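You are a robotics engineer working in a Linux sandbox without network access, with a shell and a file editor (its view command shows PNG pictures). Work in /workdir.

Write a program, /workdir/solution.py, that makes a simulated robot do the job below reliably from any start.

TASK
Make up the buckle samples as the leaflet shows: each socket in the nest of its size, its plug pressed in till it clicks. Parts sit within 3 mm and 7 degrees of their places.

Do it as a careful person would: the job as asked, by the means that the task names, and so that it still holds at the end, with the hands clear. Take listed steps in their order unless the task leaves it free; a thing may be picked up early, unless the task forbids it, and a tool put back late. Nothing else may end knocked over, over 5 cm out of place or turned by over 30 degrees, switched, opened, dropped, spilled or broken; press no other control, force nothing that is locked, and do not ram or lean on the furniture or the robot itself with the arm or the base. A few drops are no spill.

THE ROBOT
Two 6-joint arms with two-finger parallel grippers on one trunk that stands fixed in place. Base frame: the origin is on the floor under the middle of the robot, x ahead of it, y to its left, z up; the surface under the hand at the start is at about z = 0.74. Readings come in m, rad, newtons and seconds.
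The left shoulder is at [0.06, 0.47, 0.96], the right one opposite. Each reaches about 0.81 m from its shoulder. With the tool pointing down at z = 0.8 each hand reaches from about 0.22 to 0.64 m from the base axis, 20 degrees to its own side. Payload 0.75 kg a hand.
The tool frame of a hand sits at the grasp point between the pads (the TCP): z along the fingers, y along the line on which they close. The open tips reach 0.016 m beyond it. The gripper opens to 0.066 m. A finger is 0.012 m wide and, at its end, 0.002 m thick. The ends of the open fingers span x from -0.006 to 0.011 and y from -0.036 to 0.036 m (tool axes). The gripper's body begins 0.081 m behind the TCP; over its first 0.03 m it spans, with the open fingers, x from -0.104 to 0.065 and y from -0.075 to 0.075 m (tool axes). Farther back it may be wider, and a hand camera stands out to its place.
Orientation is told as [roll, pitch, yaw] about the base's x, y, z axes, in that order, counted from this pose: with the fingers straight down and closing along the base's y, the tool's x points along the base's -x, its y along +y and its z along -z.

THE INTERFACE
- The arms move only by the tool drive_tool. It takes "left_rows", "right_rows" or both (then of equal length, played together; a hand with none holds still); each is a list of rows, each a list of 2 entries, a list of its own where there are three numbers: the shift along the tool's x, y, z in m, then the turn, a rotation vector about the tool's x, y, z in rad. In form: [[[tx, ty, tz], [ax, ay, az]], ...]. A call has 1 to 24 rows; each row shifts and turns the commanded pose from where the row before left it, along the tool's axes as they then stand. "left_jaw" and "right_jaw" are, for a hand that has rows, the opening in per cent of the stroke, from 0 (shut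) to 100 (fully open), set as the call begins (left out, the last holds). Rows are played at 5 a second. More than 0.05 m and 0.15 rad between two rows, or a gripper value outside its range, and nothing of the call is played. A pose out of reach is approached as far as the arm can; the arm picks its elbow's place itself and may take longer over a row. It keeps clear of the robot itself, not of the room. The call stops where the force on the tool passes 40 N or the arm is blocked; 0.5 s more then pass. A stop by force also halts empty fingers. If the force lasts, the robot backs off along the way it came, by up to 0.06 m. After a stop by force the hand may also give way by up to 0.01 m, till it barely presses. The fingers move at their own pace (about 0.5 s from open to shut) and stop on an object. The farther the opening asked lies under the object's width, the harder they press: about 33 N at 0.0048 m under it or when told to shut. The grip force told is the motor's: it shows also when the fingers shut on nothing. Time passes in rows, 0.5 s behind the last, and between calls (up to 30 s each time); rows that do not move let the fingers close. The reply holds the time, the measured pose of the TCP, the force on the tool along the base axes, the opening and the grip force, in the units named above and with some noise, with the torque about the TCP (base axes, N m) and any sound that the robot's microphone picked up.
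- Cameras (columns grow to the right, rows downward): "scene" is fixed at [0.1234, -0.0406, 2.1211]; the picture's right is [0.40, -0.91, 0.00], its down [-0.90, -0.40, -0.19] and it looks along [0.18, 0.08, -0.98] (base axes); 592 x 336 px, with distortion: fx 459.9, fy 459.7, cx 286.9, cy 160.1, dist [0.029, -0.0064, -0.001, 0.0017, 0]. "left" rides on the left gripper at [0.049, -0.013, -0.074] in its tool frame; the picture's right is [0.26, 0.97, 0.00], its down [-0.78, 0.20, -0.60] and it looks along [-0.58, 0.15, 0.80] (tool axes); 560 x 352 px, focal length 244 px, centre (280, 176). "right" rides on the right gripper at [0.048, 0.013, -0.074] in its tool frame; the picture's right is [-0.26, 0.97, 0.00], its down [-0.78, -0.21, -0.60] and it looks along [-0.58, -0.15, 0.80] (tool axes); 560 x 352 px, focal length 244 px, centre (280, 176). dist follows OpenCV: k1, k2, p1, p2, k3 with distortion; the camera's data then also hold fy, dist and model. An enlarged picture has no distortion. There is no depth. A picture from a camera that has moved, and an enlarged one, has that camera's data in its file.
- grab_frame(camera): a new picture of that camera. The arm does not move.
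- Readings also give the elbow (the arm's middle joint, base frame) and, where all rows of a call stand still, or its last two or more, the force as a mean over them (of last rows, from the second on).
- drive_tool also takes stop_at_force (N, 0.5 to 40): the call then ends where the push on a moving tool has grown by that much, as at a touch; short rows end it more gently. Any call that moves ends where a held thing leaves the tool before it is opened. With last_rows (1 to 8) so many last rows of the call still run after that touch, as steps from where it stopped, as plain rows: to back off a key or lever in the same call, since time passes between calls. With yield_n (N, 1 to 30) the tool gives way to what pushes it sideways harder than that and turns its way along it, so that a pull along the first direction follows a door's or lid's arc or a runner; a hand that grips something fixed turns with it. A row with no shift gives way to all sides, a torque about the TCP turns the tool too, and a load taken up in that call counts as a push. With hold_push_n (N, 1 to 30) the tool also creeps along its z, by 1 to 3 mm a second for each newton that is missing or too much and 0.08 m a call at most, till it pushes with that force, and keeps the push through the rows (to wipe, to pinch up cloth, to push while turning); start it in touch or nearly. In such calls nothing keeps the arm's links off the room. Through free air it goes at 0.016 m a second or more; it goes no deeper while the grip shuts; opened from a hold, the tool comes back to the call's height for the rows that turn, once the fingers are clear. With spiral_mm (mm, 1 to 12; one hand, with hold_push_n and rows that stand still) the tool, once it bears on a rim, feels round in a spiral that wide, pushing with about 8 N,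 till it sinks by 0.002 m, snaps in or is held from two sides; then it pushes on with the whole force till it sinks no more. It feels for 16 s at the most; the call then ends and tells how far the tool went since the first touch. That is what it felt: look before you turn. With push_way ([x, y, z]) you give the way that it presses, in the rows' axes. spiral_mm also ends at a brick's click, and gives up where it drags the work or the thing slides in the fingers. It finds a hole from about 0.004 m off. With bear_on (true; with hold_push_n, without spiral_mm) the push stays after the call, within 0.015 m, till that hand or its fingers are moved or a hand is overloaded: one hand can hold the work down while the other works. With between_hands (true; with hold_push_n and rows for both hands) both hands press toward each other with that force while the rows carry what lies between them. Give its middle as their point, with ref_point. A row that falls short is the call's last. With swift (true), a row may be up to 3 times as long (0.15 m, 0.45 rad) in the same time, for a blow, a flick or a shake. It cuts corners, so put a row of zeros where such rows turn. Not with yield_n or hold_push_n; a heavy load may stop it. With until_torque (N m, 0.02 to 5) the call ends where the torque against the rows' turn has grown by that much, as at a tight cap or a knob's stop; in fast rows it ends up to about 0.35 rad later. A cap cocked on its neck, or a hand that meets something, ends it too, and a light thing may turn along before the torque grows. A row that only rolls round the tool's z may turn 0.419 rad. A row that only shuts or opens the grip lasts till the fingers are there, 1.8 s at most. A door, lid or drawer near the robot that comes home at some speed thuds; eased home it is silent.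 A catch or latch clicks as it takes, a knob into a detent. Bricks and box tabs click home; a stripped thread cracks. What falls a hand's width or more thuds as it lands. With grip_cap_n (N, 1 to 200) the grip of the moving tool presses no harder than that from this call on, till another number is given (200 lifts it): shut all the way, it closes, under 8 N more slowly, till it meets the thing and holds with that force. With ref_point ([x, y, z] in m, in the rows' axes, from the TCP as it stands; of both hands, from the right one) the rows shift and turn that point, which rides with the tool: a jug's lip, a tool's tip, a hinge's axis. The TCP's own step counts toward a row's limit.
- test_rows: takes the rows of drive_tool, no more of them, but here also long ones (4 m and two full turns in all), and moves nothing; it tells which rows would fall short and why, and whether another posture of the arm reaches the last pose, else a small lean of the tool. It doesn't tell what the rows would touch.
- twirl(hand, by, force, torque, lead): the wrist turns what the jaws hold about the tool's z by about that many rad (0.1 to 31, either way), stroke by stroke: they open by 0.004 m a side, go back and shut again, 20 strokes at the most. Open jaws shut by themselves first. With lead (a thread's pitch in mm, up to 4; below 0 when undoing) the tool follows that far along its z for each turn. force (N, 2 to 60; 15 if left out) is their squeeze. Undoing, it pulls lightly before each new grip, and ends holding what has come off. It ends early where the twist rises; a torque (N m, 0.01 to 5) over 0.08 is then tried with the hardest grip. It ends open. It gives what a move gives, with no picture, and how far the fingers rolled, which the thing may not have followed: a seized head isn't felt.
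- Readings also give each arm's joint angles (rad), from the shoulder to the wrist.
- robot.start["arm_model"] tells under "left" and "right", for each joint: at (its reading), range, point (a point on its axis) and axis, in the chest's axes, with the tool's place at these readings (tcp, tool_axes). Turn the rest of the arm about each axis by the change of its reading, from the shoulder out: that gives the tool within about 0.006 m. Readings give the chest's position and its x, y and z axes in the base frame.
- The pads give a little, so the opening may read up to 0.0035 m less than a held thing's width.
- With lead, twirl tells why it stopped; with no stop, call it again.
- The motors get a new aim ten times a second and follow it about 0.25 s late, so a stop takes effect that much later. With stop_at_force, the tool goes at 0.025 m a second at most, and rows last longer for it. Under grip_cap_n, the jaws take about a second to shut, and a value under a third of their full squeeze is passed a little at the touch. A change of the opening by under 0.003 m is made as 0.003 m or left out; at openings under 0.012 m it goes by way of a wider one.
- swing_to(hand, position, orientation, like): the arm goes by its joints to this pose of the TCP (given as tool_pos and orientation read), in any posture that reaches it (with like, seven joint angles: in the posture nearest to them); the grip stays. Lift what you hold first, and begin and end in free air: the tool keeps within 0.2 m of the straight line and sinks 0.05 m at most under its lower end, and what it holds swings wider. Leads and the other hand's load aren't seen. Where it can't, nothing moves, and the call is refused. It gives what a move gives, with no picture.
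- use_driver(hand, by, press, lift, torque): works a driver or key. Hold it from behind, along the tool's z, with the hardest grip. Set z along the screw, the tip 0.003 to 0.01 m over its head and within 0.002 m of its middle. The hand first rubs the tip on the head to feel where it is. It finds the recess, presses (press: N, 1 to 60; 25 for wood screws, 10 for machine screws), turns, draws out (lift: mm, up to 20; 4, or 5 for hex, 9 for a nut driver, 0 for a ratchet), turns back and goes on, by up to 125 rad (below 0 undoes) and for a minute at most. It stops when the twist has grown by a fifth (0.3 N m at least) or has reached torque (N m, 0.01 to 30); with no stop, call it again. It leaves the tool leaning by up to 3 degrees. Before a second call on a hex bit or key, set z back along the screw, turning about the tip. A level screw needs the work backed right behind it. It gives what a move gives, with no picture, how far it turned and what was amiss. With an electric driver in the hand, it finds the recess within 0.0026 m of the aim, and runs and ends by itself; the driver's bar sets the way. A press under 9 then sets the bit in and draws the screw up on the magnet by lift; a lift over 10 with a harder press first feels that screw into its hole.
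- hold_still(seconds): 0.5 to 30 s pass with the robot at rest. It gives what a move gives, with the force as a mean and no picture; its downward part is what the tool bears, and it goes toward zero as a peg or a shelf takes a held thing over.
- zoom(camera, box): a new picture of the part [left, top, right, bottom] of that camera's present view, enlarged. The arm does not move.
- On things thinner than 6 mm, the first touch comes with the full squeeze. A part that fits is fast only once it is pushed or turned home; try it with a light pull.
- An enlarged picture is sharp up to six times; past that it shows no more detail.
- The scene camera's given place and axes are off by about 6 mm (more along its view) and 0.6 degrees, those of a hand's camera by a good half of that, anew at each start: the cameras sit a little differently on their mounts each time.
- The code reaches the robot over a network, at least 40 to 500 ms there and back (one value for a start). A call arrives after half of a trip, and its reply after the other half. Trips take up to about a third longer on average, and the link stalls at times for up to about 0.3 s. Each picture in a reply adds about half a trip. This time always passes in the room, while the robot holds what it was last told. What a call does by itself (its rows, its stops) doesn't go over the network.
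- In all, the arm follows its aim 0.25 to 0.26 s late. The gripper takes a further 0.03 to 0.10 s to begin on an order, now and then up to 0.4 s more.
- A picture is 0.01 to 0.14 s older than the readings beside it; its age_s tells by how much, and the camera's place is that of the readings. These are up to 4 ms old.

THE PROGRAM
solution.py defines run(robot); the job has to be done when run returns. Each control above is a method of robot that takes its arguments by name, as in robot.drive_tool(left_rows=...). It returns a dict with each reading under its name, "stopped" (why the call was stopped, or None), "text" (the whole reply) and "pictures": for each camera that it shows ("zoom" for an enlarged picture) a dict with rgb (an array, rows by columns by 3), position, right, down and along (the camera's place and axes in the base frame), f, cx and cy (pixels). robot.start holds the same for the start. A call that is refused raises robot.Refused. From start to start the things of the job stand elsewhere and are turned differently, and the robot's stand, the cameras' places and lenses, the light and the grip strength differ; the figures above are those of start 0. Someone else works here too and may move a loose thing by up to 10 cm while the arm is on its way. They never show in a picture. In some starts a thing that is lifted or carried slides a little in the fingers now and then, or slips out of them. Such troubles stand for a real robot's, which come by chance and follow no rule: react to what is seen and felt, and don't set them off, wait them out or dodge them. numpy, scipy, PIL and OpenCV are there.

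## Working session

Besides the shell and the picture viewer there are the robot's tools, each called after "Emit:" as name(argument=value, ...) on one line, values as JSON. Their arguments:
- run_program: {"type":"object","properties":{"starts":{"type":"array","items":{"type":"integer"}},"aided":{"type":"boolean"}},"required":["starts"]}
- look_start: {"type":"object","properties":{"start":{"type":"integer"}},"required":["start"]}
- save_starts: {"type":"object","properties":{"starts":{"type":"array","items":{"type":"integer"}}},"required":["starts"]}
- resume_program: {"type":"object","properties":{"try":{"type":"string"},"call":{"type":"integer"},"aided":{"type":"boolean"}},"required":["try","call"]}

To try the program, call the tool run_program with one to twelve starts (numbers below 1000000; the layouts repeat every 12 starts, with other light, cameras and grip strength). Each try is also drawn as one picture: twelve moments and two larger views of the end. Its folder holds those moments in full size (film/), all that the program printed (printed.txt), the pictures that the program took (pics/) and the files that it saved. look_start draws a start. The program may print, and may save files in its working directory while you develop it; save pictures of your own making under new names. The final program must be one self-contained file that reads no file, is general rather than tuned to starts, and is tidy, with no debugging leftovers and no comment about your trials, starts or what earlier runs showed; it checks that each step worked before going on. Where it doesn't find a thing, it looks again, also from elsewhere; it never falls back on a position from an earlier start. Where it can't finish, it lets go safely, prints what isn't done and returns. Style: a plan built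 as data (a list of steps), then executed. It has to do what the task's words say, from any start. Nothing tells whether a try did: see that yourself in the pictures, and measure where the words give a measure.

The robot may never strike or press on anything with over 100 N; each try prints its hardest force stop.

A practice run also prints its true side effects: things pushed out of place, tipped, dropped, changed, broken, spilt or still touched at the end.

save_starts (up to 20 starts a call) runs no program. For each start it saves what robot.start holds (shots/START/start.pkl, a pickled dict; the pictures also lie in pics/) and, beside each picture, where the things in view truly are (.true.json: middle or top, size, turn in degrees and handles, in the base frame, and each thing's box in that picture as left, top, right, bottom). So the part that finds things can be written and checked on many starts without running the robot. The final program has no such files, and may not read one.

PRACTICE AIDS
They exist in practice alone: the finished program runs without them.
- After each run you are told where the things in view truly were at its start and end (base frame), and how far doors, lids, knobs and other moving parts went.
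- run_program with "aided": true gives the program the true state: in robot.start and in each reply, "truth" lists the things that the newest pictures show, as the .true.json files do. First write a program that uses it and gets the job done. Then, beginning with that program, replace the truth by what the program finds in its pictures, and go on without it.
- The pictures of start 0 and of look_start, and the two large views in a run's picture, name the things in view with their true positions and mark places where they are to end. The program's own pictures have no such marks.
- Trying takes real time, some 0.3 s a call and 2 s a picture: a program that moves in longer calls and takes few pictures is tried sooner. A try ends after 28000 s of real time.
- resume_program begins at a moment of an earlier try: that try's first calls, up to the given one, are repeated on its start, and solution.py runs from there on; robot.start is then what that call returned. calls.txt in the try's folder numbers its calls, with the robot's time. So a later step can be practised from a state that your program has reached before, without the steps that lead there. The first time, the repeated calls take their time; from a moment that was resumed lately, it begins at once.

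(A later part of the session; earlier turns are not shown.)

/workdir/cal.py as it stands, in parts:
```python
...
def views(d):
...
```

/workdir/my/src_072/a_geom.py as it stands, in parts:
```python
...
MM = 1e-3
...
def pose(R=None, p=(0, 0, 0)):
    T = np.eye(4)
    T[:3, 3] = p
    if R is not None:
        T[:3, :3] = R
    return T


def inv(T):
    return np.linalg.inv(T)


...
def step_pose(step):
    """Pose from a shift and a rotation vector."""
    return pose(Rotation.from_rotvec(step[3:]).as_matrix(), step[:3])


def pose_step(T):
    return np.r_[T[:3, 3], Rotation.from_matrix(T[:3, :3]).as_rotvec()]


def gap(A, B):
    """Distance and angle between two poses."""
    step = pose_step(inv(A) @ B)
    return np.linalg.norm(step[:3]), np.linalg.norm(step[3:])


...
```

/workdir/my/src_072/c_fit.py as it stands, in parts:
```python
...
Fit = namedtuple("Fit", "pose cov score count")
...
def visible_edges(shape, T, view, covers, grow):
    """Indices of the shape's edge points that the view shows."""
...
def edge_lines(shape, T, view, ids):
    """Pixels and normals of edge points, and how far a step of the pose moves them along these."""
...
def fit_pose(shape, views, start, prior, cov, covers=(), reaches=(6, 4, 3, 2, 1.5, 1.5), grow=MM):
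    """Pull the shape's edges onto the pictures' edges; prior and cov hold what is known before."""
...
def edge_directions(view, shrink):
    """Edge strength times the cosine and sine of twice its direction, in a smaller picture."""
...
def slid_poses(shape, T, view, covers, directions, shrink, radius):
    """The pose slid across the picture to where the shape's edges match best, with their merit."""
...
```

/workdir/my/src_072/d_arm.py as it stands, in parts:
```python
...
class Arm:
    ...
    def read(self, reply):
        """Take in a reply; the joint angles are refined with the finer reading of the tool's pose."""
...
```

```bash
cd /workdir && cat src/i_feed.py src/d_arm.py && cat tail.py ed.py mk.sh
```

```text
# ------------------------------------------------------------------ putting a part in

SLANTS = {"socket": (5, 3), "plug": (10, 7, 4)}
NEAR_MOUTH = np.array([1.0 * MM, 0.8 * MM, 1.5 * MM, 0.02, 0.02, 0.012])


class Feed:
    """The way of a held part into its nest or socket, told in the axes of that mouth, with y from the near rim
    to the far one. The part goes in on a slant, its lower edge leading, and is then set upright."""

    def __init__(self, arm, goal, way_round, turn, slant):
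        self.arm, self.part, self.slant = arm, arm.held.part, slant
        size = self.part.shape.size
        self.depth = size[2] - HEAD * MM if self.part.kind == "plug" else NEST_DEPTH * MM
        self.foot = pose(rot(2, turn), size * (0, 0, -0.5))
        self.to_mouth = way_round @ self.foot @ pose(p=(0, 0, self.depth))
        self.aim_at(goal)

    def aim_at(self, goal):
        self.mouth = goal @ self.to_mouth

    def awkwardness(self, things):
        tools = np.array([self.tool(0, 0, -5 * MM), self.tool(0, 0, -self.depth / 2, 0.5)])
        left = room_left(tools, *hand_points(round(self.arm.opening, 3)), things)
        return min(50, strain(self.arm, tools, exact=True).sum()) + 2000 * max(0, 0.002 - left) - 25 * self.slant

    def tool(self, x, y, z, slant=1.0):
        """The tool pose that brings the part's foot to a point, with a share of the slant."""
        return self.mouth @ pose(rot(0, -slant * self.slant), (x, y, z)) @ inv(self.arm.held.pose @ self.foot)

    def miss(self):
        """Where the part's foot is."""
        return (inv(self.mouth) @ self.arm.tool @ self.arm.held.pose @ self.foot)[:3, 3]

    def go(self, points, forces):
        """Lead the foot through points, pushing with a force in each; gives where it has got to."""
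        path = self.arm.inverse(np.array([self.tool(*point) for point in points]))
        self.arm.follow(path, forces=np.asarray(forces) @ self.mouth[:3, :3].T)
        return self.miss()

    def slide_in(self, x, y):
        """For the nest, which stands firm: slide over the rim to the far wall, then rise against that wall."""
        shares = np.r_[np.zeros(4), np.arange(1, 11) / 10, np.ones(4)]
        heights = np.r_[2, 0.5, -1, -1.5, np.linspace(-1.8, -4.5, 10), -5.5, -6.5, -7.5, -8.5] * MM
        _, y, z = self.go([(x, y + 3.5 * MM * share, z) for share, z in zip(shares, heights)],
                          [(0, 2 * share, -3 * min(1, 3 * share)) for share in shares])
        if z > -4 * MM:
            self.go([(x, y, z - 4 * MM * share, 1 - 1.4 * share) for share in np.arange(1, 9) / 8], [(0, 1.5, -3)] * 8)

    def dab_in(self, x, y):
        """For a socket, which would be dragged over: dab at the rim, a little farther across each time."""
        at, sideways = self.miss() * (1, 1, 0), np.zeros(2)
        for step in range(8):
            spot, top = np.array([x, y + 1.1 * MM * step]), at[2] + 0.8 * MM
            over = [(*at[:2], top), (*(at[:2] + spot) / 2, top)]
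            down = [(*spot, at[2] - depth * MM) for depth in (-0.4, 0.5, 1.3, 2.2, 3)]
            at = self.go(over + down, np.outer((0, 0, 0, 0.2, 0.4, 0.7, 1), (*sideways, -2)))
            if at[2] < -3.3 * MM or at[1] > 5.5 * MM:
                break
            sideways = np.clip(sideways + 250 * (spot - at[:2]), -1.5, 1.5)

    def enter(self, x, y):
        """Try once to get in, beginning over a point; tells whether the foot has sunk into the mouth."""
        self.arm.home_in(self.tool(x, y, 3.5 * MM), self.arm.held.pose @ self.foot, NEAR_MOUTH, 4)
        (self.dab_in if self.part.kind == "plug" else self.slide_in)(x, y)
        x, y, z = self.miss()
        return z < -3.3 * MM and abs(x) < 4.5 * MM and -3.5 * MM < y < 7 * MM

    def press_home(self):
        """Set the part upright and press it down; tells whether it has clicked, or stands on the nest's floor."""
        arm = self.arm
        x, y, z = self.miss() * (1, 0.4, 1)
        tools = [self.tool(x, y, z - 2 * MM, 0.5), self.tool(x, y, z - 4 * MM, 0),
                 self.tool(x, y, min(z - 5 * MM, -self.depth), 0)]
        arm.clicked = False
        arm.follow(arm.line(tools, 2.5 * MM), forces=-4 * UP)
        with suppress(Setback):
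            push(arm, tools[-1], (10, 15, 20, 25, 30) if self.part.kind == "plug" else (10,))
        arm.ease(-2 * UP)
        return arm.clicked if self.part.kind == "plug" else self.miss()[2] < 4.5 * MM - self.depth

    def back_out(self):
        self.arm.glide(shifted(self.arm.tool, (4 * MM - self.miss()[2]) * UP), step=2.5 * MM)


def handiest_feed(arm, planner):
    part, _, grasp = arm.held
    way_round = inv(planner.goal) @ planner.ending(arm, grasp.pose, grasp.width)[1]
    feeds = [Feed(arm, planner.goal, way_round, turn, slant * DEG)
             for turn, slant in product((0, np.pi), SLANTS[part.kind])]
    return min(feeds, key=lambda feed: feed.awkwardness(planner.things))


def push(arm, tool, forces):
    """Press straight down along a tool pose, harder and harder, until a click is heard."""
    for force in takewhile(lambda _: not arm.clicked, forces):
        sunk = apply(arm.tool, PAD)[2] - apply(tool, PAD)[2]
        aim = arm.inverse(shifted(tool, (sunk - 2 * MM) * UP))
        arm.follow([aim] * 4, forces=np.outer(force - np.array([4, 2, 0, 0]), -UP))


# ------------------------------------------------------------------ the arms

UPPER_ARM, FOREARM, WRIST, BEND = 0.30585, 0.3, 0.19976, 0.1959
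JOINT_LOW = np.array([-3.0, -1.7, 0.63, -3.0, 0.12, -3.0])
JOINT_HIGH = np.array([3.0, 1.21, 3.0, 3.0, 2.15, 3.0])
SAG = np.array([0.0, 0.020, 0.011, 0.0, 0.0, 0.0])
SLACK = np.array([0.004, 0.012, 0.007, 0.002, 0.002, 0.002])
STIFFNESS = np.array([84.0, 262.0, 228.0, 58.0, 106.0, 40.0])
TRUST = np.array([0.7, 0.7, 0.7, 0.4, 0.4, 0.4])
TOOL_DOWN = np.diag([-1.0, 1.0, -1.0])
FULL_OPENING = 66 * MM
PAD = np.array([2.9, 0.0, 16.0]) * MM


class Setback(Exception):
    """A step did not work as planned."""


class Arm:
    """One arm: its kinematics, what it was last told and what it last reported."""

    def __init__(self, robot, hand):
        self.robot, self.hand = robot, hand
        self.side = 1.0 if hand == "right" else -1.0
        self.signs = np.array([self.side, 1, 1, self.side, 1, self.side])
        self.shoulder = np.add(robot.start["chest position"], robot.start["arm_model"][hand]["point"][1]).round(3)
        self.offsets = np.zeros(6)
        self.held, self.clicked = None, False
        self.read(robot.start)
        self.command = self.joints.copy()
        self.mount = inv(self.forward(self.joints)) @ camera_pose(robot.start["pictures"][hand])
        self.focus = robot.start["pictures"][hand]["f"]

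    @property
    def angles(self):
        """The best guess of the true joint angles."""
        return self.joints + self.offsets

    @property
    def tool(self):
        return self.forward(self.angles)

    def links(self, q):
        """Elbow, wrist and the frames behind each joint, for joint angles or a stack of them."""
        q = np.moveaxis(np.asarray(q, float), -1, 0)
        turret = rot(2, q[0])
        forearm = turret @ rot(1, q[1] + q[2])
        rolled = forearm @ rot(2, q[3])
        elbow = self.shoulder + UPPER_ARM * (turret @ rot(1, q[1] + BEND))[..., 2]
        return elbow, elbow + FOREARM * forearm[..., 2], (turret, forearm, rolled, rolled @ rot(1, q[4]) @ rot(2, q[5]))

    def forward(self, q):
        _, wrist, frames = self.links(q)
        T = np.zeros(wrist.shape[:-1] + (4, 4))
        T[..., :3, :3], T[..., :3, 3], T[..., 3, 3] = frames[3], wrist + WRIST * frames[3][..., 2], 1
        return T

    def bulk(self, q):
        """Rough solids round the upper arm, the forearm and the hand."""
        elbow, _, (turret, forearm, _, _) = self.links(q)
        return [box_solid(pose(turret @ rot(1, q[1]), self.shoulder), (-0.06, 0.1), (-0.07, 0.07), (-0.1, 0.33)),
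                box_solid(pose(forearm, elbow), (-0.06, 0.06), (-0.055, 0.055), (-0.04, 0.33)),
                box_solid(self.forward(q), (-0.12, 0.07), (-0.08, 0.08), (-0.2, 0.02))]

    def inverse(self, T):
        """Joint angles for a tool pose or a stack of them; not a number where it is out of reach."""
        wrist = T[..., :3, 3] - WRIST * T[..., :3, 2] - self.shoulder
        out = np.hypot(wrist[..., 0], wrist[..., 1])
        cosine = (np.sum(wrist ** 2, axis=-1) - UPPER_ARM ** 2 - FOREARM ** 2) / (2 * UPPER_ARM * FOREARM)
        fold = np.arccos(np.where(np.abs(cosine) <= 1, cosine, np.nan))
        pitch = np.arctan2(out, wrist[..., 2]) - np.arctan2(FOREARM * np.sin(fold), UPPER_ARM + FOREARM * np.cos(fold))
        turn = np.arctan2(wrist[..., 1], wrist[..., 0])
        M = np.swapaxes(rot(2, turn) @ rot(1, pitch + fold), -1, -2) @ T[..., :3, :3]
        return np.stack([turn, pitch - BEND, fold + BEND, np.arctan2(M[..., 1, 2], M[..., 0, 2]),
                         np.arccos(np.clip(M[..., 2, 2], -1, 1)), np.arctan2(M[..., 2, 1], -M[..., 2, 0])], axis=-1)

    def jacobian(self, q):
        """Steps of the tool, in its own axes, for steps of the joints."""
        elbow, wrist, (turret, forearm, rolled, tool) = self.links(q)
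        axes = np.array([UP, turret[:, 1], turret[:, 1], forearm[:, 2], rolled[:, 1], tool[:, 2]])
        levers = wrist + WRIST * tool[:, 2] - np.array([self.shoulder, self.shoulder, elbow, wrist, wrist, wrist])
        return np.c_[np.cross(axes, levers) @ tool, axes @ tool].T

    def read(self, reply):
        """Take in a reply; the joint angles are refined with the finer reading of the tool's pose."""
        self.reply = reply
        self.clicked |= any(sound in reply["text"].partition("heard")[2] for sound in ("snap", "click"))
        self.opening = reply[self.hand + "_grip_width"]
        q = np.delete(reply[self.hand + "_joint angles"], 2) * self.signs
        turn = Rotation.from_euler("xyz", reply[self.hand + "_orientation"]).as_matrix()
        miss = pose_step(inv(self.forward(q)) @ pose(turn @ TOOL_DOWN, reply[self.hand + "_tool_pos"]))
        J, weight = self.jacobian(q), np.array([25, 25, 25, 1, 1, 1])
        self.joints = q + np.linalg.solve(np.eye(6) + (J.T * weight) @ J, (J.T * weight) @ miss)

    def lost_hold(self):
        return self.opening < 3 * MM or "left the tool" in (self.reply.get("stopped") or "")

    def allows(self, angles):
        with np.errstate(invalid="ignore"):
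            q = angles - self.offsets
            return np.all((q >= JOINT_LOW) & (q <= JOINT_HIGH), axis=-1)

    def play(self, commands, **options):
        """Send joint commands as rows."""
        if not np.all(np.isfinite(commands)):
            raise Setback(f"the {self.hand} arm cannot reach so far")
        ends = np.vstack([self.command, commands])
        counts = [int(max(np.divide(gap(*self.forward(pair)), (0.045, 0.14)))) + 1 for pair in zip(ends, ends[1:])]
        commands = np.vstack([np.linspace(a, b, count + 1)[1:] for a, b, count in zip(ends, ends[1:], counts)])
        for first in range(0, len(commands), 24):
            poses = self.forward(np.vstack([self.command, commands[first:first + 24]]))
            steps = [pose_step(inv(A) @ B) for A, B in zip(poses, poses[1:])]
            rows = [[step[:3].tolist(), step[3:].tolist()] for step in steps]
            self.read(self.robot.drive_tool(**{self.hand + "_rows": rows}, **options))
            self.command = np.array(commands[first:first + 24][-1])
            if self.reply["stopped"]:
                self.command = self.joints.copy()
                raise Setback(f"the {self.hand} arm was stopped: {self.reply['stopped'].partition('(the')[0]}")

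    def give(self, force):
        """How far the joints give way when the pads push with a force along the base axes."""
        local = np.asarray(force) @ self.tool[:3, :3]
        return np.concatenate([local, np.cross(PAD, local)], axis=-1) @ self.jacobian(self.angles) / STIFFNESS

    def follow(self, path, free=True, forces=None, **options):
        """Move through joint angles, pushing with a force in each. Each joint is led by its friction;
        in free air the arm's rest shows where its command really lies."""
        path = np.vstack([self.angles, path]) - self.offsets
        commands, way = [], np.zeros(6)
        for before, after in zip(path, path[1:]):
            way = np.where(np.abs(after - before) > 1e-4, np.clip((after - before) / 0.001, -1, 1), way)
            lead = np.where(way != 0, way * SLACK, np.clip(self.command + SAG - path[0], -1.5 * SLACK, 1.5 * SLACK))
            commands.append(after - SAG + lead)
        if forces is not None:
            commands, free = commands + self.give(forces), False
        commands = list(np.minimum(commands, JOINT_HIGH + 0.025))
        self.play(commands + commands[-1:], **options)
        if free:
            middle = self.joints - SAG
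            sure = (np.abs(self.joints - path[0]) > 0.003) & (np.abs(way) == 1)
            possible = np.clip(self.command, middle - 1.3 * SLACK, middle + 1.3 * SLACK)
            told = np.where(sure, middle + way * SLACK, possible)
            self.command = self.command + TRUST * (told - self.command)

    def line(self, goals, step):
        """Joint angles along straight lines through tool poses."""
        poses = [self.tool]
        for goal in goals:
            distance, angle = gap(poses[-1], goal)
            count = int(max(distance / step, angle / 0.06)) + 1
            poses += [blend(poses[-1], goal, (k + 1) / count) for k in range(count)]
        path = self.inverse(np.array(poses[1:]))
        if not np.all(np.abs(np.diff(np.vstack([self.angles, path]), axis=0)) < 0.6):
            raise Setback(f"the {self.hand} arm cannot reach so far")
        return path

    def glide(self, *goals, step=8 * MM, **options):
        self.follow(self.line(goals, step), **options)

    def home_in(self, goal, point, limits, tries):
        """Correct the tool until a point of it lies within limits along the axes of a frame on it."""
        for _ in range(tries):
            if np.all(np.abs(pose_step(inv(goal @ point) @ self.tool @ point)) <= limits):
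                break
            self.glide(goal)

    def jaws(self, opening):
        """The option that sets the jaws as a move begins."""
        return {self.hand + "_jaw": float(np.clip(100 * opening / FULL_OPENING, 0, 100))}

    def set_jaws(self, opening, rows=3):
        self.play([self.command] * rows, **self.jaws(opening))

    def ease(self, force):
        """Take back a push, but for a small force."""
        rest = self.joints - SAG + self.give(force)
        self.play([self.command + share * (rest - self.command) for share in (0.25, 0.5, 0.75, 1)])

    def swing(self, q):
        """Go to joint angles by an absolute command."""
        T = self.forward(q)
        self.read(self.robot.swing_to(
            hand=self.hand, position=T[:3, 3].tolist(), like=np.insert(q * self.signs, 2, 0).tolist(),
            orientation=Rotation.from_matrix(T[:3, :3] @ TOOL_DOWN).as_euler("xyz").tolist()))
        self.command = np.array(q)

    def look(self, box):
        """An enlarged picture from the hand's camera, placed in the tool's axes."""
        reply = self.robot.zoom(camera=self.hand, box=[int(v) for v in box])
        return View(reply["pictures"]["zoom"], self.mount)


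# ==== DEV LOGGING (not part of the final program)
import pickle as _pk, time as _tm
_LOG=open('log.txt','w',buffering=1); _N=[0]; _C=[0]; _T0=_tm.time(); _B=[None]
def _fmt(s): return '[%s | %s]'%(' '.join('%.1f'%v for v in s[:3]*1000),' '.join('%.1f'%v for v in s[3:]/DEG))
def _log(*a): print('c%d'%_C[0],*a,file=_LOG)
def _overlay(view,items,covers=()):
    im=view.rgb.copy()
    for i,(shape,T) in enumerate(items):
        ids=visible_edges(shape,T,view,covers,MM)
        for p in view.project(apply(T,shape.points[ids]))[0]:
            cv2.circle(im,tuple(int(v) for v in np.round(p*8)),5,[(255,255,0),(255,0,255),(0,255,0),(0,255,255)][i%4],-1,cv2.LINE_8,3)
    return im
def _name(shape):
    b=_B[0]
    return next((t.name for t in [b.fixture,*b.parts.values()] if t.shape is shape),'fingers') if b else '?'
_depth=[0]
def _spy(fn,tag):
    def f(shape,views,*a,**k):
        _depth[0]+=1
        try: r=fn(shape,views,*a,**k)
        finally: _depth[0]-=1
        if not _depth[0] and not isinstance(views[0],Overview):
            prior,cov,covers=(a[0],a[1],a[2] if len(a)>2 else ()) if tag=='search' else (a[1],a[2],a[3])
            _N[0]+=1; n=_name(shape); v=views[0]; who=sys._getframe(1).f_code.co_name
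            cv2.imwrite('v%03d_%s.jpg'%(_N[0],n.replace(' ','_')),_overlay(v,[(shape,r.pose)],covers)[:,:,::-1],[cv2.IMWRITE_JPEG_QUALITY,92])
            _pk.dump(dict(png=cv2.imencode('.png',v.rgb)[1],f=v.f,centre=v.centre,T=v.T,name=n,prior=prior,cov=cov,covers=covers,fit=r.pose,who=who),open('v%03d.pkl'%_N[0],'wb'))
            _log('   v%d'%_N[0],who,tag,n,'%.2f'%r.score,r.count,_fmt(pose_step(inv(prior)@r.pose)))
        return r
    return f
import sys
search_pose=_spy(search_pose,'search'); fit_pose=_spy(fit_pose,'fit')
def _pd(arm,t):
    q=arm.inverse(t); return '[%d %s q %s]'%(round(np.degrees(np.arccos(np.clip(-t[2,2],-1,1)))),'lo' if t[2,0]<0 else 'hi',' '.join('%.2f'%v for v in q[1:]))
def _wrap(cls,name,before=None,after=None):
    fn=getattr(cls,name,None)
    if not fn: return
    def f(self,*a,**k):
        if before: before(self,*a,**k)
        t=_tm.process_time()
        try: r=fn(self,*a,**k)
        except Exception as e:
            if cls is Bench: _log('!!',name,type(e).__name__,str(e)[:200])
            raise
        if after: after(self,r,_tm.process_time()-t,*a,**k)
        return r
    setattr(cls,name,f)
def _picked(pl,p,t):
    if not p.arm: return _log('PICK',pl.part.name,'none t%.1f'%t)
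    G=p.grasp.pose; ax=int(np.argmax(np.abs(G[:3,1])))
    _log('PICK',pl.part.name,p.arm.hand,'EFZ'[ax],'skew%d op+%d'%(round(np.degrees(np.arccos(min(1,abs(G[ax,1]))))),round((p.opening-p.grasp.width)*1000)),_pd(p.arm,pl.part.pose@G),
         _pd(p.arm,pl.ending(p.arm,G,p.grasp.width)[1]@G) if p.grasp.final else 'fetch' if p.slid is None else 'slide to %s'%apply(p.slid[-1],PAD).round(3),'c%.1f t%.1f'%(p.cost,t),'at',pl.part.centre.round(3),'up',int(np.argmax(np.abs(pl.part.pose[2,:3]))))
_wrap(Bench,'hover',before=lambda b,part,p:_picked(b.planner(part),p,0))
def _stock(b,r,t,view,*a):
    _N[0]+=1; cv2.imwrite('v%03d_top.jpg'%_N[0],_overlay(view,[(x.shape,x.pose) for x in b.things if x is not b.trunk])[:,:,::-1])
    _log('v%d stock t%.1f'%(_N[0],t),'missing',[x.name for x in [*b.holders,*b.parts.values()] if x.pose is None],'eye',view.T[:3,3].round(2))
_wrap(Bench,'take_stock',after=_stock)
_wrap(Bench,'__init__',before=lambda b,*a:_B.__setitem__(0,b))
_wrap(Bench,'get_bearings',after=lambda b,*a:_log('offsets',[(x.offsets*1000).round().tolist() for x in b.arms],b.fixture.centre.round(4)))
for _n in ('take','set_down','insert','recover','let_go','seat','slide','finish','confirm','clear_way','inspect'):
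    _wrap(Bench,_n,before=lambda b,*a,_n=_n,**k:_log('--',_n,*[x for x in a if isinstance(x,str)],'real %d cpu %d'%(_tm.time()-_T0,_tm.process_time())))
_wrap(Arm,'set_jaws',after=lambda a,r,t,o,*x:_log('  jaws %.1f -> %.1f, %.0f N'%(o*1e3,a.opening*1e3,a.reply[a.hand+'_grasp_force'])))
def _homed(a,r,t,goal,point,*x): _log('  home_in',_fmt(pose_step(inv(goal@point)@a.tool@point)))
_wrap(Arm,'home_in',after=_homed)
def _followed(a,r,t,path,**k):
    if k.get('forces') is not None:
        fr=sys._getframe(2); m=getattr(fr.f_locals.get('self') or sys._getframe(3).f_locals.get('self'),'miss',None)
        _log('  forced',np.reshape(k['forces'],(-1,3))[-1].round(1),'miss',(m()*1e3).round(1) if callable(m) else a.tool[:3,3].round(4),'read',a.reply[a.hand+'_ft_force'],'CLICK' if a.clicked else '')
_wrap(Arm,'follow',after=_followed)
_TR={}
def _seen_held(b,r,t,arm):
    tr=arm.reply.get('truth') or []
    for x in (tr['things'] if isinstance(tr,dict) else tr):
        if x['name'].replace(' buckle','')==arm.held.part.name:
            T=arm.tool@arm.held.pose; _log('  TILT',arm.held.part.name,'est %.1f'%np.degrees(np.arccos(T[2,2])),'true',x.get('tilt'))
_wrap(Bench,'see_held',after=_seen_held)
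_wrap(Feed,'enter',after=lambda w,r,t,*a:_log('  ENTER',r,'slant %d'%round(w.slant/DEG)))
_wrap(Feed,'press_home',after=lambda w,r,t,*a:_log('  PRESSED',r))
def _truth(r):
    tr=r.get('truth') or []
    for t in (tr['things'] if isinstance(tr,dict) else tr):
        n=t['name'].replace(' buckle',''); p=np.array(t['centre']); a=t.get('yaw') or 0
        held=_B[0] and any(x.held and x.held.part.name==n for x in _B[0].arms)
        if n in _TR and not held and (np.linalg.norm(p-_TR[n][0])>0.0016 or abs((a-_TR[n][1]+180)%360-180)>4): _log('  TRUE',n,p.round(4),a,'tilt',t.get('tilt'))
        if not held: _TR[n]=(p,a)
def _odd(n,r):
    for l in r['text'].split('\n'):
        if not re.match(r'(left_|right_|time_s|chest|heard|stop|left joints|right joints)',l) and n!='zoom': _log('  TEXT',l[:260])
import re
_TRACE=open('trace.txt','w',buffering=1)
def _trace(n,k,r):
    for a in (_B[0].arms if _B[0] else []):
        if a.hand+'_rows' in k or k.get('hand')==a.hand:
            f=lambda v,d=3:' '.join('%.*f'%(d,x) for x in v)
            print('c%d'%_C[0],a.hand[0],len(k.get(a.hand+'_rows',[])),'q',f(np.delete(r[a.hand+'_joint angles'],2)*a.signs),'p',f(r[a.hand+'_tool_pos']),'F',f(r[a.hand+'_ft_force'],0),'w %.1f'%(r[a.hand+'_grip_width']*1e3),file=_TRACE)
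class _Robot:
    def __init__(s,r): s.r=r; s.start=r.start; s.Refused=r.Refused
    def __getattr__(s,n):
        def f(**k):
            _C[0]+=1; r=getattr(s.r,n)(**k)
            if 'heard' in r['text']: _log('  HEARD',r['text'].split('heard')[1][:60].replace('\n',' '))
            _odd(n,r); _truth(r); _trace(n,k,r)
            if r.get('stopped'): _log('  STOPPED',r['stopped'])
            return r
        return f
def _save(b,*a):
    allt=[b.fixture,b.leaflet,*b.holders,*b.parts.values()]
    _pk.dump(dict(things={t.name:(t.pose,t.doubt) for t in allt},leaf=b.leaflet.shape and b.leaflet.shape.size/MM,sets={k:[p.name for p in getattr(b,k)] for k in('placed','latched','done')},cov=b.surveyor.cov,shown=b.fixture_in_scene,
      arms=[dict(offsets=x.offsets,command=x.command,mount=x.mount,reply={k:v for k,v in x.reply.items() if k!='pictures'},held=x.held and (x.held.part.name,x.held.pose,tuple(x.held.grasp))) for x in b.arms]),open('state%d.pkl'%_C[0],'wb'))
for _n in ('insert','move','finish','set_down'): _wrap(Bench,_n,before=_save)
def _restore(robot,folder,call):
    s=_pk.load(open(f'/workdir/runs/{folder}/state{call}.pkl','rb')); r=_Robot(robot); r.start=_pk.load(open(f'/workdir/runs/{folder}/start.pkl','rb'))
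    b=Bench(r); _C[0]=call
    for t in [b.fixture,b.leaflet,*b.holders,*b.parts.values()]: t.pose,t.doubt=s['things'][t.name]
    for k,v in s['sets'].items(): setattr(b,k,{b.parts[n] for n in v})
    b.surveyor=Surveyor(b.arms,b.fixture)
    for x,d in zip(b.arms,s['arms']):
        x.offsets,x.command,x.mount=d['offsets'],d['command'],d['mount']; x.read(d['reply']); x.held=d['held'] and Grip(b.parts[d['held'][0]],d['held'][1],Grasp(*d['held'][2]))
    b.surveyor.last={x:x.joints for x in b.arms}; b.surveyor.cov=s['cov']; b.fixture_in_scene=s['shown'] if isinstance(s['shown'],list) else [s['shown']]; b.leaflet.shape=block_shape(s.get('leaf',(40,460,320)),[])
    return b
_run=run
def run(robot):
    _pk.dump(dict(robot.start),open('start.pkl','wb')); _run(_Robot(robot)); _log('END real %d cpu %d'%(_tm.time()-_T0,_tm.process_time()))
def sub(f,a,b,n=1):
    f='/workdir/'+(f if '.' in f else [x for x in __import__('glob').glob('src/*.py',root_dir='/workdir') if x[4]==f][0])
    s=open(f).read(); assert a in s,(f,a); assert n==0 or s.count(a)==1,('many',a); open(f,'w').write(s.replace(a,b))
def between(f,a,b,new):
    f='/workdir/'+(f if '.' in f else [x for x in __import__('glob').glob('src/*.py',root_dir='/workdir') if x[4]==f][0])
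    s=open(f).read(); i=s.index(a); j=s.index(b,i+1) if b else len(s); open(f,'w').write(s[:i]+new+s[j:])
#!/bin/bash
# mk.sh -> dev solution (with logging); mk.sh final -> final solution
cd /workdir
if [ "$1" = final ]; then cat src/*.py > solution.py
else ( echo "import os; os.environ['OMP_NUM_THREADS']=os.environ['OPENBLAS_NUM_THREADS']='1'"; cat src/*.py tail.py $1 ) > solution.py; fi
python3 -m pyflakes solution.py 2>/dev/null | head; python3 -c "import ast;ast.parse(open('solution.py').read())"
```

```bash
cd /workdir && cat cov.py | head -40; ls runs | tail -14; grep -n "see search fixture" runs/072_start7205/log.txt | head -12; cat sh.py; nproc
```

```text
import os; os.environ['OMP_NUM_THREADS']=os.environ['OPENBLAS_NUM_THREADS']='1'
from dev import *
import re,types,sys,time,multiprocessing as mp
def bench(folder,call):
    s=pickle.load(open(f'runs/{folder}/state{call}.pkl','rb')); r=types.SimpleNamespace(start=pickle.load(open(f'runs/{folder}/start.pkl','rb')),Refused=Exception)
    b=Bench(r)
    for t in [b.fixture,b.leaflet,*b.holders,*b.parts.values()]: t.pose,t.doubt=s['things'][t.name]
    for k,v in s['sets'].items(): setattr(b,k,{b.parts[n] for n in v})
    for x,d in zip(b.arms,s['arms']): x.offsets,x.command,x.mount=d['offsets'],d['command'],d['mount']; x.read(d['reply'])
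    b.leaflet.shape=block_shape(s['leaf'],[]); return b
SRC=[(f'058_start{n}',) for n in range(200,212)]
def case(i):
    rng=np.random.default_rng(i)
    folder=SRC[i%12][0]; call=min(int(re.findall(r'state(\d+)',f)[0]) for f in glob.glob(f'runs/{folder}/state*.pkl'))
    b=bench(folder,call); names=list(b.parts); k=int(rng.choice([1,1,1,3,3,3,2,4,5,7,9])); part=b.parts[names[k]]
    for n in names[:k]: b.parts[n].pose=b.goal(b.parts[n])
    others=[t for t in b.things if t is not part and t.kind!='leaflet']
    for _ in range(500):
        p=np.array([rng.uniform(0.58,0.72),rng.uniform(-0.22,0.22),TABLE_Z+part.shape.size[1]/2])
        T=pose(rot(2,rng.uniform(0,6.28))@rot(0,np.pi/2),p)
        skin=apply(T,box_skin(np.outer(part.shape.size/MM,(-.5,.5)),8)*MM)
        far=min(np.linalg.norm((p-a.shoulder)[:2]) for a in b.arms)
        if min(box_distance(skin,t).min() for t in others+[b.leaflet])>0.006 and 0.66<far<0.755: break
    part.pose=T; return b,part,far
def one(i):
    b,part,far=case(i); t=time.time(); p=b.planner(part).pick()
    return i,part.name,part.centre.round(3).tolist(),round(far,3),('none' if not p.arm else 'slide' if p.slid is not None else 'final' if p.grasp.final else 'fetch'),round(p.cost,1),round(time.time()-t,1)
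if __name__=='__main__':
    import re
    R=mp.Pool(os.cpu_count()).map(one,range(int(sys.argv[1])),1); pickle.dump(R,open('my/cov.pkl','wb'))
    for lo in (0.66,0.68,0.70,0.72,0.74):
        r=[x for x in R if lo<=x[3]<lo+0.02]; print(lo,len(r),{k:sum(x[4]==k for x in r) for k in('final','fetch','slide','none')},'t max',max(x[6] for x in r))
    for x in R:
        if x[4]=='none' and x[3]<0.735: print(x)
071_start1
071_start5
072_start10808
072_start1200
072_start120009
072_start13210
072_start144011
072_start24001
072_start360002
072_start48003
072_start600004
072_start7205
072_start84006
072_start960007
6:c19    v6 see search fixture 0.72 1372 [-12.6 -10.6 -3.4 | -2.1 -1.7 0.1]
7:c21    v7 see search fixture 0.88 1098 [0.6 2.7 3.6 | 0.3 -0.4 0.1]
8:c24    v8 see search fixture 0.84 1022 [0.4 -0.3 0.6 | 0.0 -0.0 -0.0]
13:c30    v13 see search fixture 0.66 1152 [18.4 1.7 -29.6 | 1.6 -4.0 2.1]
14:c33    v14 see search fixture 0.47 1533 [-15.9 -15.6 10.0 | 1.1 0.6 2.8]
15:c35    v15 see search fixture 0.66 641 [-7.9 -1.9 -0.3 | -0.5 0.2 0.4]
34:c69    v25 see search fixture 0.95 241 [-0.1 0.5 0.6 | 0.0 -0.0 -0.1]
38:c72    v29 see search fixture 0.90 232 [-0.1 0.1 -0.0 | -0.1 0.0 -0.0]
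48:c83    v30 see search fixture 0.89 258 [-0.0 -0.4 0.0 | -0.1 -0.0 -0.1]
81:c137    v47 see search fixture 0.76 68 [0.5 -0.2 0.1 | -0.0 -0.1 -0.0]
85:c141    v51 see search fixture 0.74 74 [0.2 -0.2 0.0 | -0.0 -0.0 -0.0]
99:c152    v53 see search fixture 0.69 306 [-0.4 -0.3 -0.5 | -0.1 0.0 0.0]
import sys,glob,cv2,numpy as np
run,cols=sys.argv[1],int(sys.argv[2]); W=int(1500/cols); ims=[]
for i in sys.argv[3:]:
    f=sorted(glob.glob(f'runs/{run}/v{int(i):03d}_*.jpg'))[0] if i.isdigit() else f'runs/{run}/'+i
    im=cv2.imread(f); im=cv2.resize(im,(W,int(W*im.shape[0]/im.shape[1])),interpolation=cv2.INTER_AREA if W<im.shape[1] else cv2.INTER_CUBIC); cv2.putText(im,i,(4,16),0,.55,(0,0,255),2); ims.append(im)
H=max(i.shape[0] for i in ims); ims=[np.pad(i,((0,H-i.shape[0]),(0,0),(0,0))) for i in ims]
while len(ims)%cols: ims.append(ims[0]*0)
cv2.imwrite('my/a.png',np.vstack([np.hstack(ims[i:i+cols]) for i in range(0,len(ims),cols)]))
2
```

```bash
cd /workdir && cat > o1.py <<'EOF'
def search_pose(shape, views, prior, cov, covers=(), tries=16, keep=5, merit=None):
    view, shrink = views[0], 3
    directions = edge_directions(view, shrink)
    ids = visible_edges(shape, prior, view, (), 0.0)
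    if not len(ids):
        return Fit(prior, cov, 0.0, 0)
    J = edge_lines(shape, prior, view, ids)[2]
    radius = int(np.clip(3.5 * np.sqrt(np.median(np.sum(J @ cov * J, axis=1))) / shrink, 2, 50))
    steps = np.random.default_rng(0).multivariate_normal(np.zeros(6), cov, tries)
    steps[0] = 0
    found = [item for step in steps
             for item in slid_poses(shape, prior @ step_pose(step), view, covers, directions, shrink, radius)]
    starts = [prior]
    for _, T in sorted(found, key=lambda item: -item[0]):
        if len(starts) <= 2 * keep and (len(starts) <= keep or all(gap(T, U)[0] > 5 * MM for U in starts)):
            starts.append(T)
    fits = [fit_pose(shape, views, T, prior, cov, covers) for T in starts]
    most = max(1, *(fit.count for fit in fits))

    def worth(fit):
        drift = pose_step(inv(prior) @ fit.pose)
        seen = np.sqrt(min(1.0, 1.5 * fit.count / most))
        return fit.score * seen * (merit(fit) if merit else 1) - 0.002 * drift @ np.linalg.solve(cov, drift)

    best = max(fits, key=worth)
    for _ in range(ROUNDS):
        if best.score > 0.8: break
        L = np.linalg.cholesky(cov)
        starts = [best.pose @ pose(p=(s*MM,0,0)) for s in (-18,-12,-8,-4,0,4,8,12,18)]
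        new = max([best]+[fit_pose(shape, views, T, prior, cov, covers) for T in starts], key=worth)
        if worth(new) < worth(best)+0.01: best=new; break
        best=new
    return best
EOF
time python3 cal.py "ROUNDS=2" "$(cat o1.py)" ; time python3 cal.py "ROUNDS=2" "$(cat o1.py)" "OFFSET_SPREAD=np.array([.022,.012,.015,.055,.03,.05])"
```

```text
err mm [1.4 1.5 1.9 3. ] secs 3.2222222222222223 rejected 0
3.0 069_start222 0 ['0.80', '0.85', '0.87']
2.5 069_start221 1 ['0.75', '0.80', '0.88', '0.81']
2.2 058_start201 1 ['0.78', '0.93', '0.72']
2.1 058_start207 0 ['0.68', '0.88', '0.91']
2.0 072_start7205 1 ['0.81', '0.84', '0.71']
2.0 069_start219 0 ['0.69', '0.88', '0.90']
err mm [1.4 1.5 1.8 2.8] secs 2.9166666666666665 rejected 0
2.8 069_start222 0 ['0.80', '0.85', '0.87']
2.3 069_start221 1 ['0.75', '0.80', '0.88', '0.81']
2.2 058_start201 1 ['0.78', '0.93', '0.72']
2.1 058_start207 0 ['0.68', '0.88', '0.91']
2.1 072_start7205 1 ['0.82', '0.84', '0.71']
2.0 069_start219 0 ['0.68', '0.88', '0.90']
real	1m6.328s
user	2m3.668s
sys	0m0.593s

real	0m59.793s
user	1m57.090s
sys	0m0.346s
```

```bash
cd /workdir && python3 sh.py 072_start7205 2 13 14 15 7
```

```text
(no output)
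```

View /workdir/my/a.png

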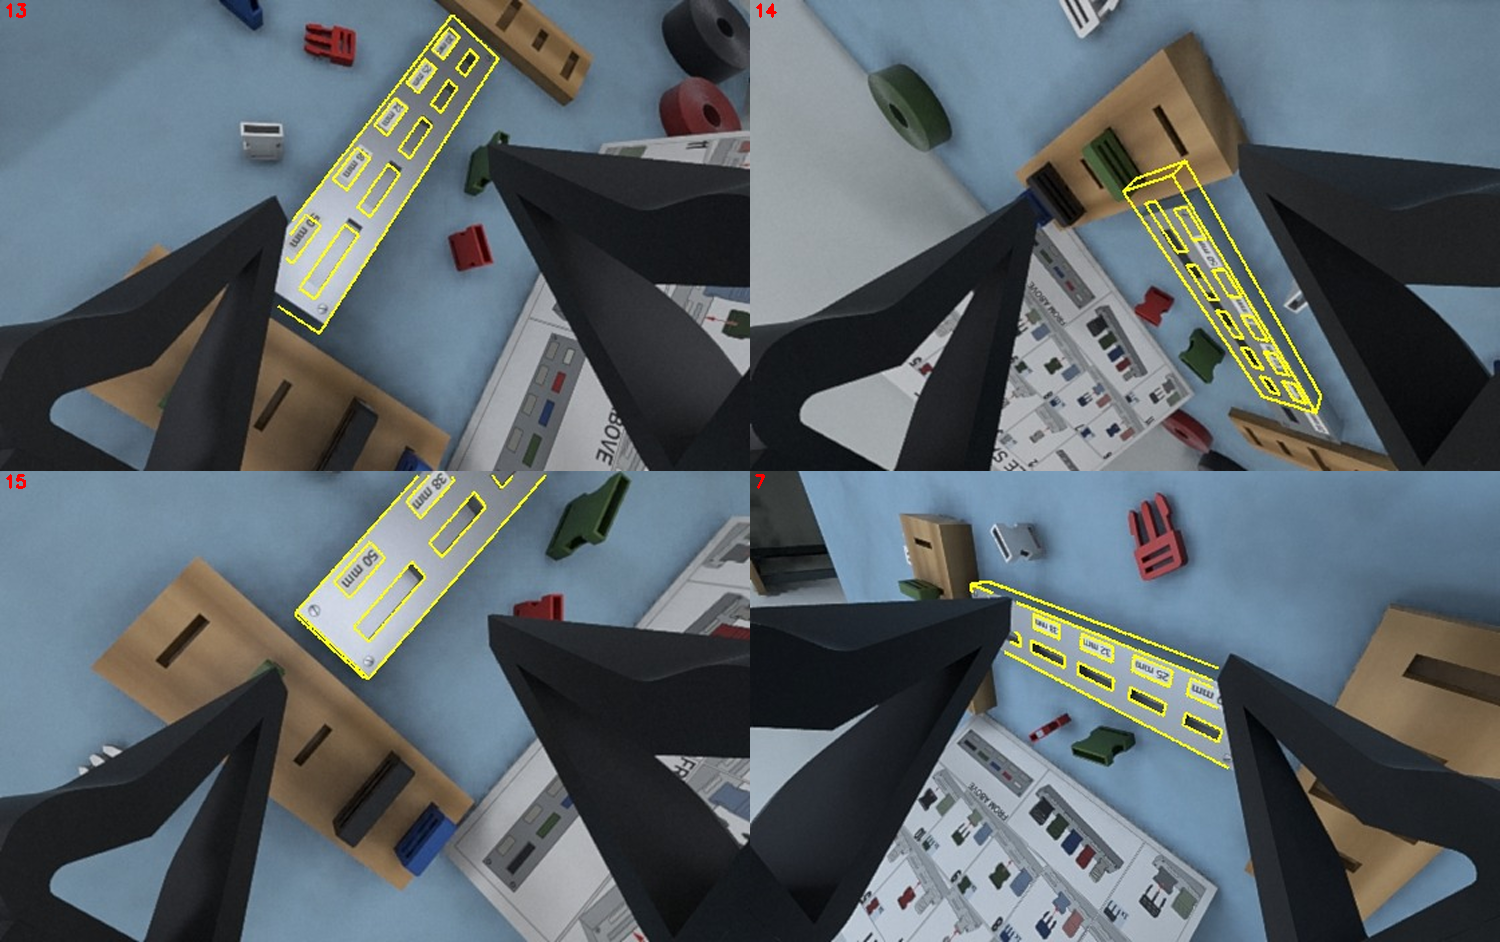

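```bash
cd /workdir && grep -n "merit" src/*.py | grep -v "^src/c_fit"; grep -n "search_pose" src/*.py; python3 - <<'EOF'
import glob,re,numpy as np
S=[];M=[];F=[]
for d in sorted(glob.glob('runs/0[5-7]*')):
    try: L=open(d+'/log.txt').read()
    except: continue
    if ' offsets ' not in L: continue
    a,b=L.split(' offsets ',1)
    s=[float(x) for x in re.findall(r'see search fixture ([\d.]+)',a)]
    S+=[(x,d[5:]) for x in s]
    M+=[(float(x),int(n),d[5:],v,dd) for v,x,n,dd in re.findall(r'v(\d+) see_mouth search \w+ socket ([\d.]+) (\d+) (\[.*\])',b)]
    F+=[(float(x),int(n),d[5:],v,dd) for v,x,n,dd in re.findall(r'v(\d+) see search fixture ([\d.]+) (\d+) (\[.*\])',b)]
print(len(S),np.percentile([s[0] for s in S],[0,1,5,10,25,50])); print(sorted(S)[:25])
print(len(M),np.percentile([m[0] for m in M if m[1]>50],[0,1,5,10,25,50]))
for m in sorted(x for x in M if x[1]>50)[:30]: print(m)
print(len(F),np.percentile([m[0] for m in F if m[1]>50],[0,1,5,10,25,50]))
for m in sorted(x for x in F if x[1]>50)[:25]: print(m)
EOF
```

```text
src/h_survey.py:241:    for merit, part, T in sorted(found, key=lambda item: -item[0]):
src/h_survey.py:243:        if merit > least and part.pose is None and all(np.linalg.norm(pixel - other) * GRAIN > 0.02 for other in taken):
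src/h_survey.py:246:            part.pose, part.doubt = T, level_doubt(T, *(sure if merit > 0.97 else unsure))
src/c_fit.py:169:def search_pose(shape, views, prior, cov, covers=(), tries=16, keep=5, merit=None):
src/e_world.py:105:    fit = max(fits + [search_pose(fingers, [view], np.eye(4), doubt)], key=lambda fit: fit.score)
src/h_survey.py:166:            fit = max((search_pose(shape, [view], U, level_doubt(U, 2, 2, *play), tries=4, keep=1)
src/j_job.py:191:        fit = search_pose(thing.shape, [view], seen, doubt, covers)
src/j_job.py:195:            other = search_pose(thing.shape, [view], seen @ rival, back @ doubt @ back.T, covers)
src/j_job.py:213:            wide = search_pose(part.shape, [view], T, doubt, covers, 32 * play, 10)
src/j_job.py:232:        fit = search_pose(socket.shape, [view], T, nested_doubt(socket, socket), self.covers(arm, socket))
431 [0.34  0.399 0.565 0.63  0.71  0.8  ]
[(0.34, '050_start29'), (0.36, '050_start29'), (0.37, '050_start29'), (0.39, '050_start29'), (0.39, '069_start221'), (0.42, '069_start221'), (0.46, '058_start209'), (0.46, '065_start41'), (0.47, '050_start28'), (0.47, '056_start153'), (0.47, '057_start153'), (0.47, '072_start7205'), (0.48, '058_start208'), (0.5, '056_start153'), (0.5, '072_start84006'), (0.52, '057_start153'), (0.54, '058_start209'), (0.54, '070_start8'), (0.55, '050_start29'), (0.56, '057_start102'), (0.56, '069_start217'), (0.56, '069_start221'), (0.57, '050_start25'), (0.57, '050_start30'), (0.58, '058_start209')]
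644 [0.21   0.2677 0.6185 0.69   0.75   0.8   ]
(0.21, 193, '072_start7205', '181', '[0.0 -0.1 0.0 | 0.3 -0.0 0.1]')
(0.24, 174, '072_start7205', '157', '[0.0 1.8 0.2 | -5.0 -0.3 0.5]')
(0.24, 230, '072_start7205', '165', '[-0.5 0.9 0.1 | -2.7 -0.2 0.2]')
(0.24, 308, '072_start7205', '153', '[-0.5 -2.4 -0.1 | 6.5 -0.4 0.3]')
(0.25, 225, '072_start7205', '169', '[-0.3 2.0 0.1 | -5.5 -0.3 0.1]')
(0.26, 261, '072_start7205', '173', '[-0.7 -0.1 0.4 | 1.0 -0.6 0.1]')
(0.27, 210, '072_start7205', '161', '[0.0 1.9 0.2 | -5.3 -0.2 0.4]')
(0.27, 242, '072_start7205', '177', '[-0.1 -0.6 0.1 | 1.9 -0.1 0.3]')
(0.27, 246, '050_start29', '171', '[0.1 -0.4 -0.1 | 1.0 0.0 0.1]')
(0.29, 225, '050_start29', '175', '[-0.3 -0.4 0.1 | 1.2 -0.4 0.2]')
(0.3, 237, '050_start29', '163', '[0.2 0.0 0.1 | 0.0 0.1 -0.2]')
(0.3, 245, '050_start29', '167', '[-0.8 -0.2 0.1 | 0.5 -0.4 -0.3]')
(0.31, 274, '050_start29', '179', '[-0.8 -0.6 0.1 | 1.7 -0.6 0.1]')
(0.41, 260, '069_start221', '162', '[-3.5 -0.0 0.2 | -0.3 -2.2 -0.0]')
(0.51, 245, '069_start221', '166', '[-3.5 -0.2 0.6 | 0.2 -2.2 0.1]')
(0.55, 63, '072_start84006', '46', '[-0.1 -2.0 -0.4 | 6.2 -0.2 0.1]')
(0.57, 131, '069_start219', '58', '[0.5 0.7 0.1 | -3.1 1.1 0.4]')
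(0.57, 166, '070_start8', '63', '[-1.5 -0.6 -0.3 | 1.1 -0.2 0.2]')
(0.57, 223, '065_start41', '170', '[1.3 0.9 -0.2 | -1.1 0.1 -0.1]')
(0.57, 254, '065_start41', '166', '[0.9 1.4 0.4 | -2.0 0.2 -0.3]')
(0.58, 260, '058_start209', '156', '[-2.7 0.7 0.9 | -1.7 -1.3 -0.1]')
(0.59, 151, '065_start37', '101', '[0.6 1.4 0.2 | -4.5 0.4 0.1]')
(0.59, 255, '069_start215', '183', '[-0.8 2.3 0.1 | -5.6 -0.6 0.2]')
(0.6, 103, '050_start28', '62', '[0.5 -0.0 0.0 | -0.8 0.3 -0.3]')
(0.61, 67, '050_start28', '67', '[0.0 -1.0 -0.0 | 2.5 0.0 -0.2]')
(0.61, 160, '069_start219', '54', '[0.6 0.7 0.1 | -2.8 1.1 0.4]')
(0.61, 172, '069_start221', '91', '[-0.4 -0.4 -0.0 | 1.4 0.1 -0.1]')
(0.61, 176, '065_start43', '165', '[-1.0 -1.0 0.0 | 2.4 -0.5 -0.1]')
(0.61, 215, '057_start164', '45', '[-1.2 -0.9 -0.9 | 1.6 -0.8 0.1]')
(0.62, 152, '058_start211', '54', '[-0.4 0.4 -0.2 | -0.8 -0.1 -0.0]')
1939 [0.34 0.52 0.64 0.69 0.75 0.83]
(0.34, 84, '065_start41', '152', '[0.5 0.6 0.7 | 0.1 0.1 -0.2]')
(0.39, 80, '057_start171', '95', '[-0.0 0.2 0.3 | 0.0 -0.0 0.0]')
(0.39, 87, '058_start209', '142', '[-2.3 -4.2 -0.9 | -0.3 -0.0 0.3]')
(0.4, 78, '057_start171', '91', '[0.3 -0.3 0.3 | 0.0 -0.0 -0.0]')
(0.43, 158, '072_start48003', '189', '[-0.6 0.3 0.5 | 0.1 0.1 0.0]')
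(0.45, 149, '058_start206', '188', '[0.5 -0.2 -0.6 | -0.1 -0.1 -0.0]')
(0.45, 155, '072_start13210', '170', '[-0.4 0.7 0.7 | 0.1 0.1 0.0]')
(0.46, 108, '050_start28', '66', '[-0.5 0.2 -0.0 | 0.0 0.0 0.1]')
(0.47, 67, '072_start600004', '47', '[0.6 0.6 0.9 | 0.1 -0.1 0.0]')
(0.47, 111, '050_start28', '61', '[-1.2 0.0 -0.6 | -0.1 0.1 0.1]')
(0.48, 189, '069_start213', '171', '[-0.6 0.4 0.8 | 0.1 0.1 0.0]')
(0.49, 192, '058_start207', '189', '[-0.7 0.8 1.1 | 0.2 0.1 0.0]')
(0.5, 118, '058_start208', '51', '[1.7 0.3 1.9 | 0.2 -0.2 -0.1]')
(0.5, 185, '069_start214', '174', '[-0.1 1.0 0.8 | 0.2 0.0 -0.1]')
(0.5, 191, '069_start216', '169', '[0.7 0.1 0.2 | -0.0 -0.1 -0.0]')
(0.51, 172, '069_start220', '171', '[0.8 -0.5 -0.4 | -0.1 -0.1 0.0]')
(0.51, 176, '069_start220', '167', '[1.0 -0.6 -0.7 | -0.1 -0.1 0.0]')
(0.52, 92, '058_start205', '96', '[-0.2 -0.3 -0.2 | -0.0 0.0 0.1]')
(0.52, 182, '072_start120009', '76', '[0.2 -0.1 0.2 | -0.0 -0.1 0.1]')
(0.52, 209, '072_start120009', '170', '[-0.4 0.0 0.5 | 0.1 0.0 0.1]')
(0.52, 233, '050_start25', '173', '[-0.3 0.1 -0.6 | 0.0 0.0 0.0]')
(0.53, 140, '065_start38', '187', '[-0.1 -0.1 0.0 | -0.0 0.0 0.0]')
(0.53, 173, '069_start216', '173', '[1.0 -0.5 -0.3 | -0.1 -0.1 0.0]')
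(0.53, 208, '058_start205', '174', '[-0.1 -0.1 -0.2 | -0.0 -0.0 0.0]')
(0.54, 181, '065_start36', '215', '[-0.2 -0.2 0.0 | -0.0 0.0 0.0]')
```

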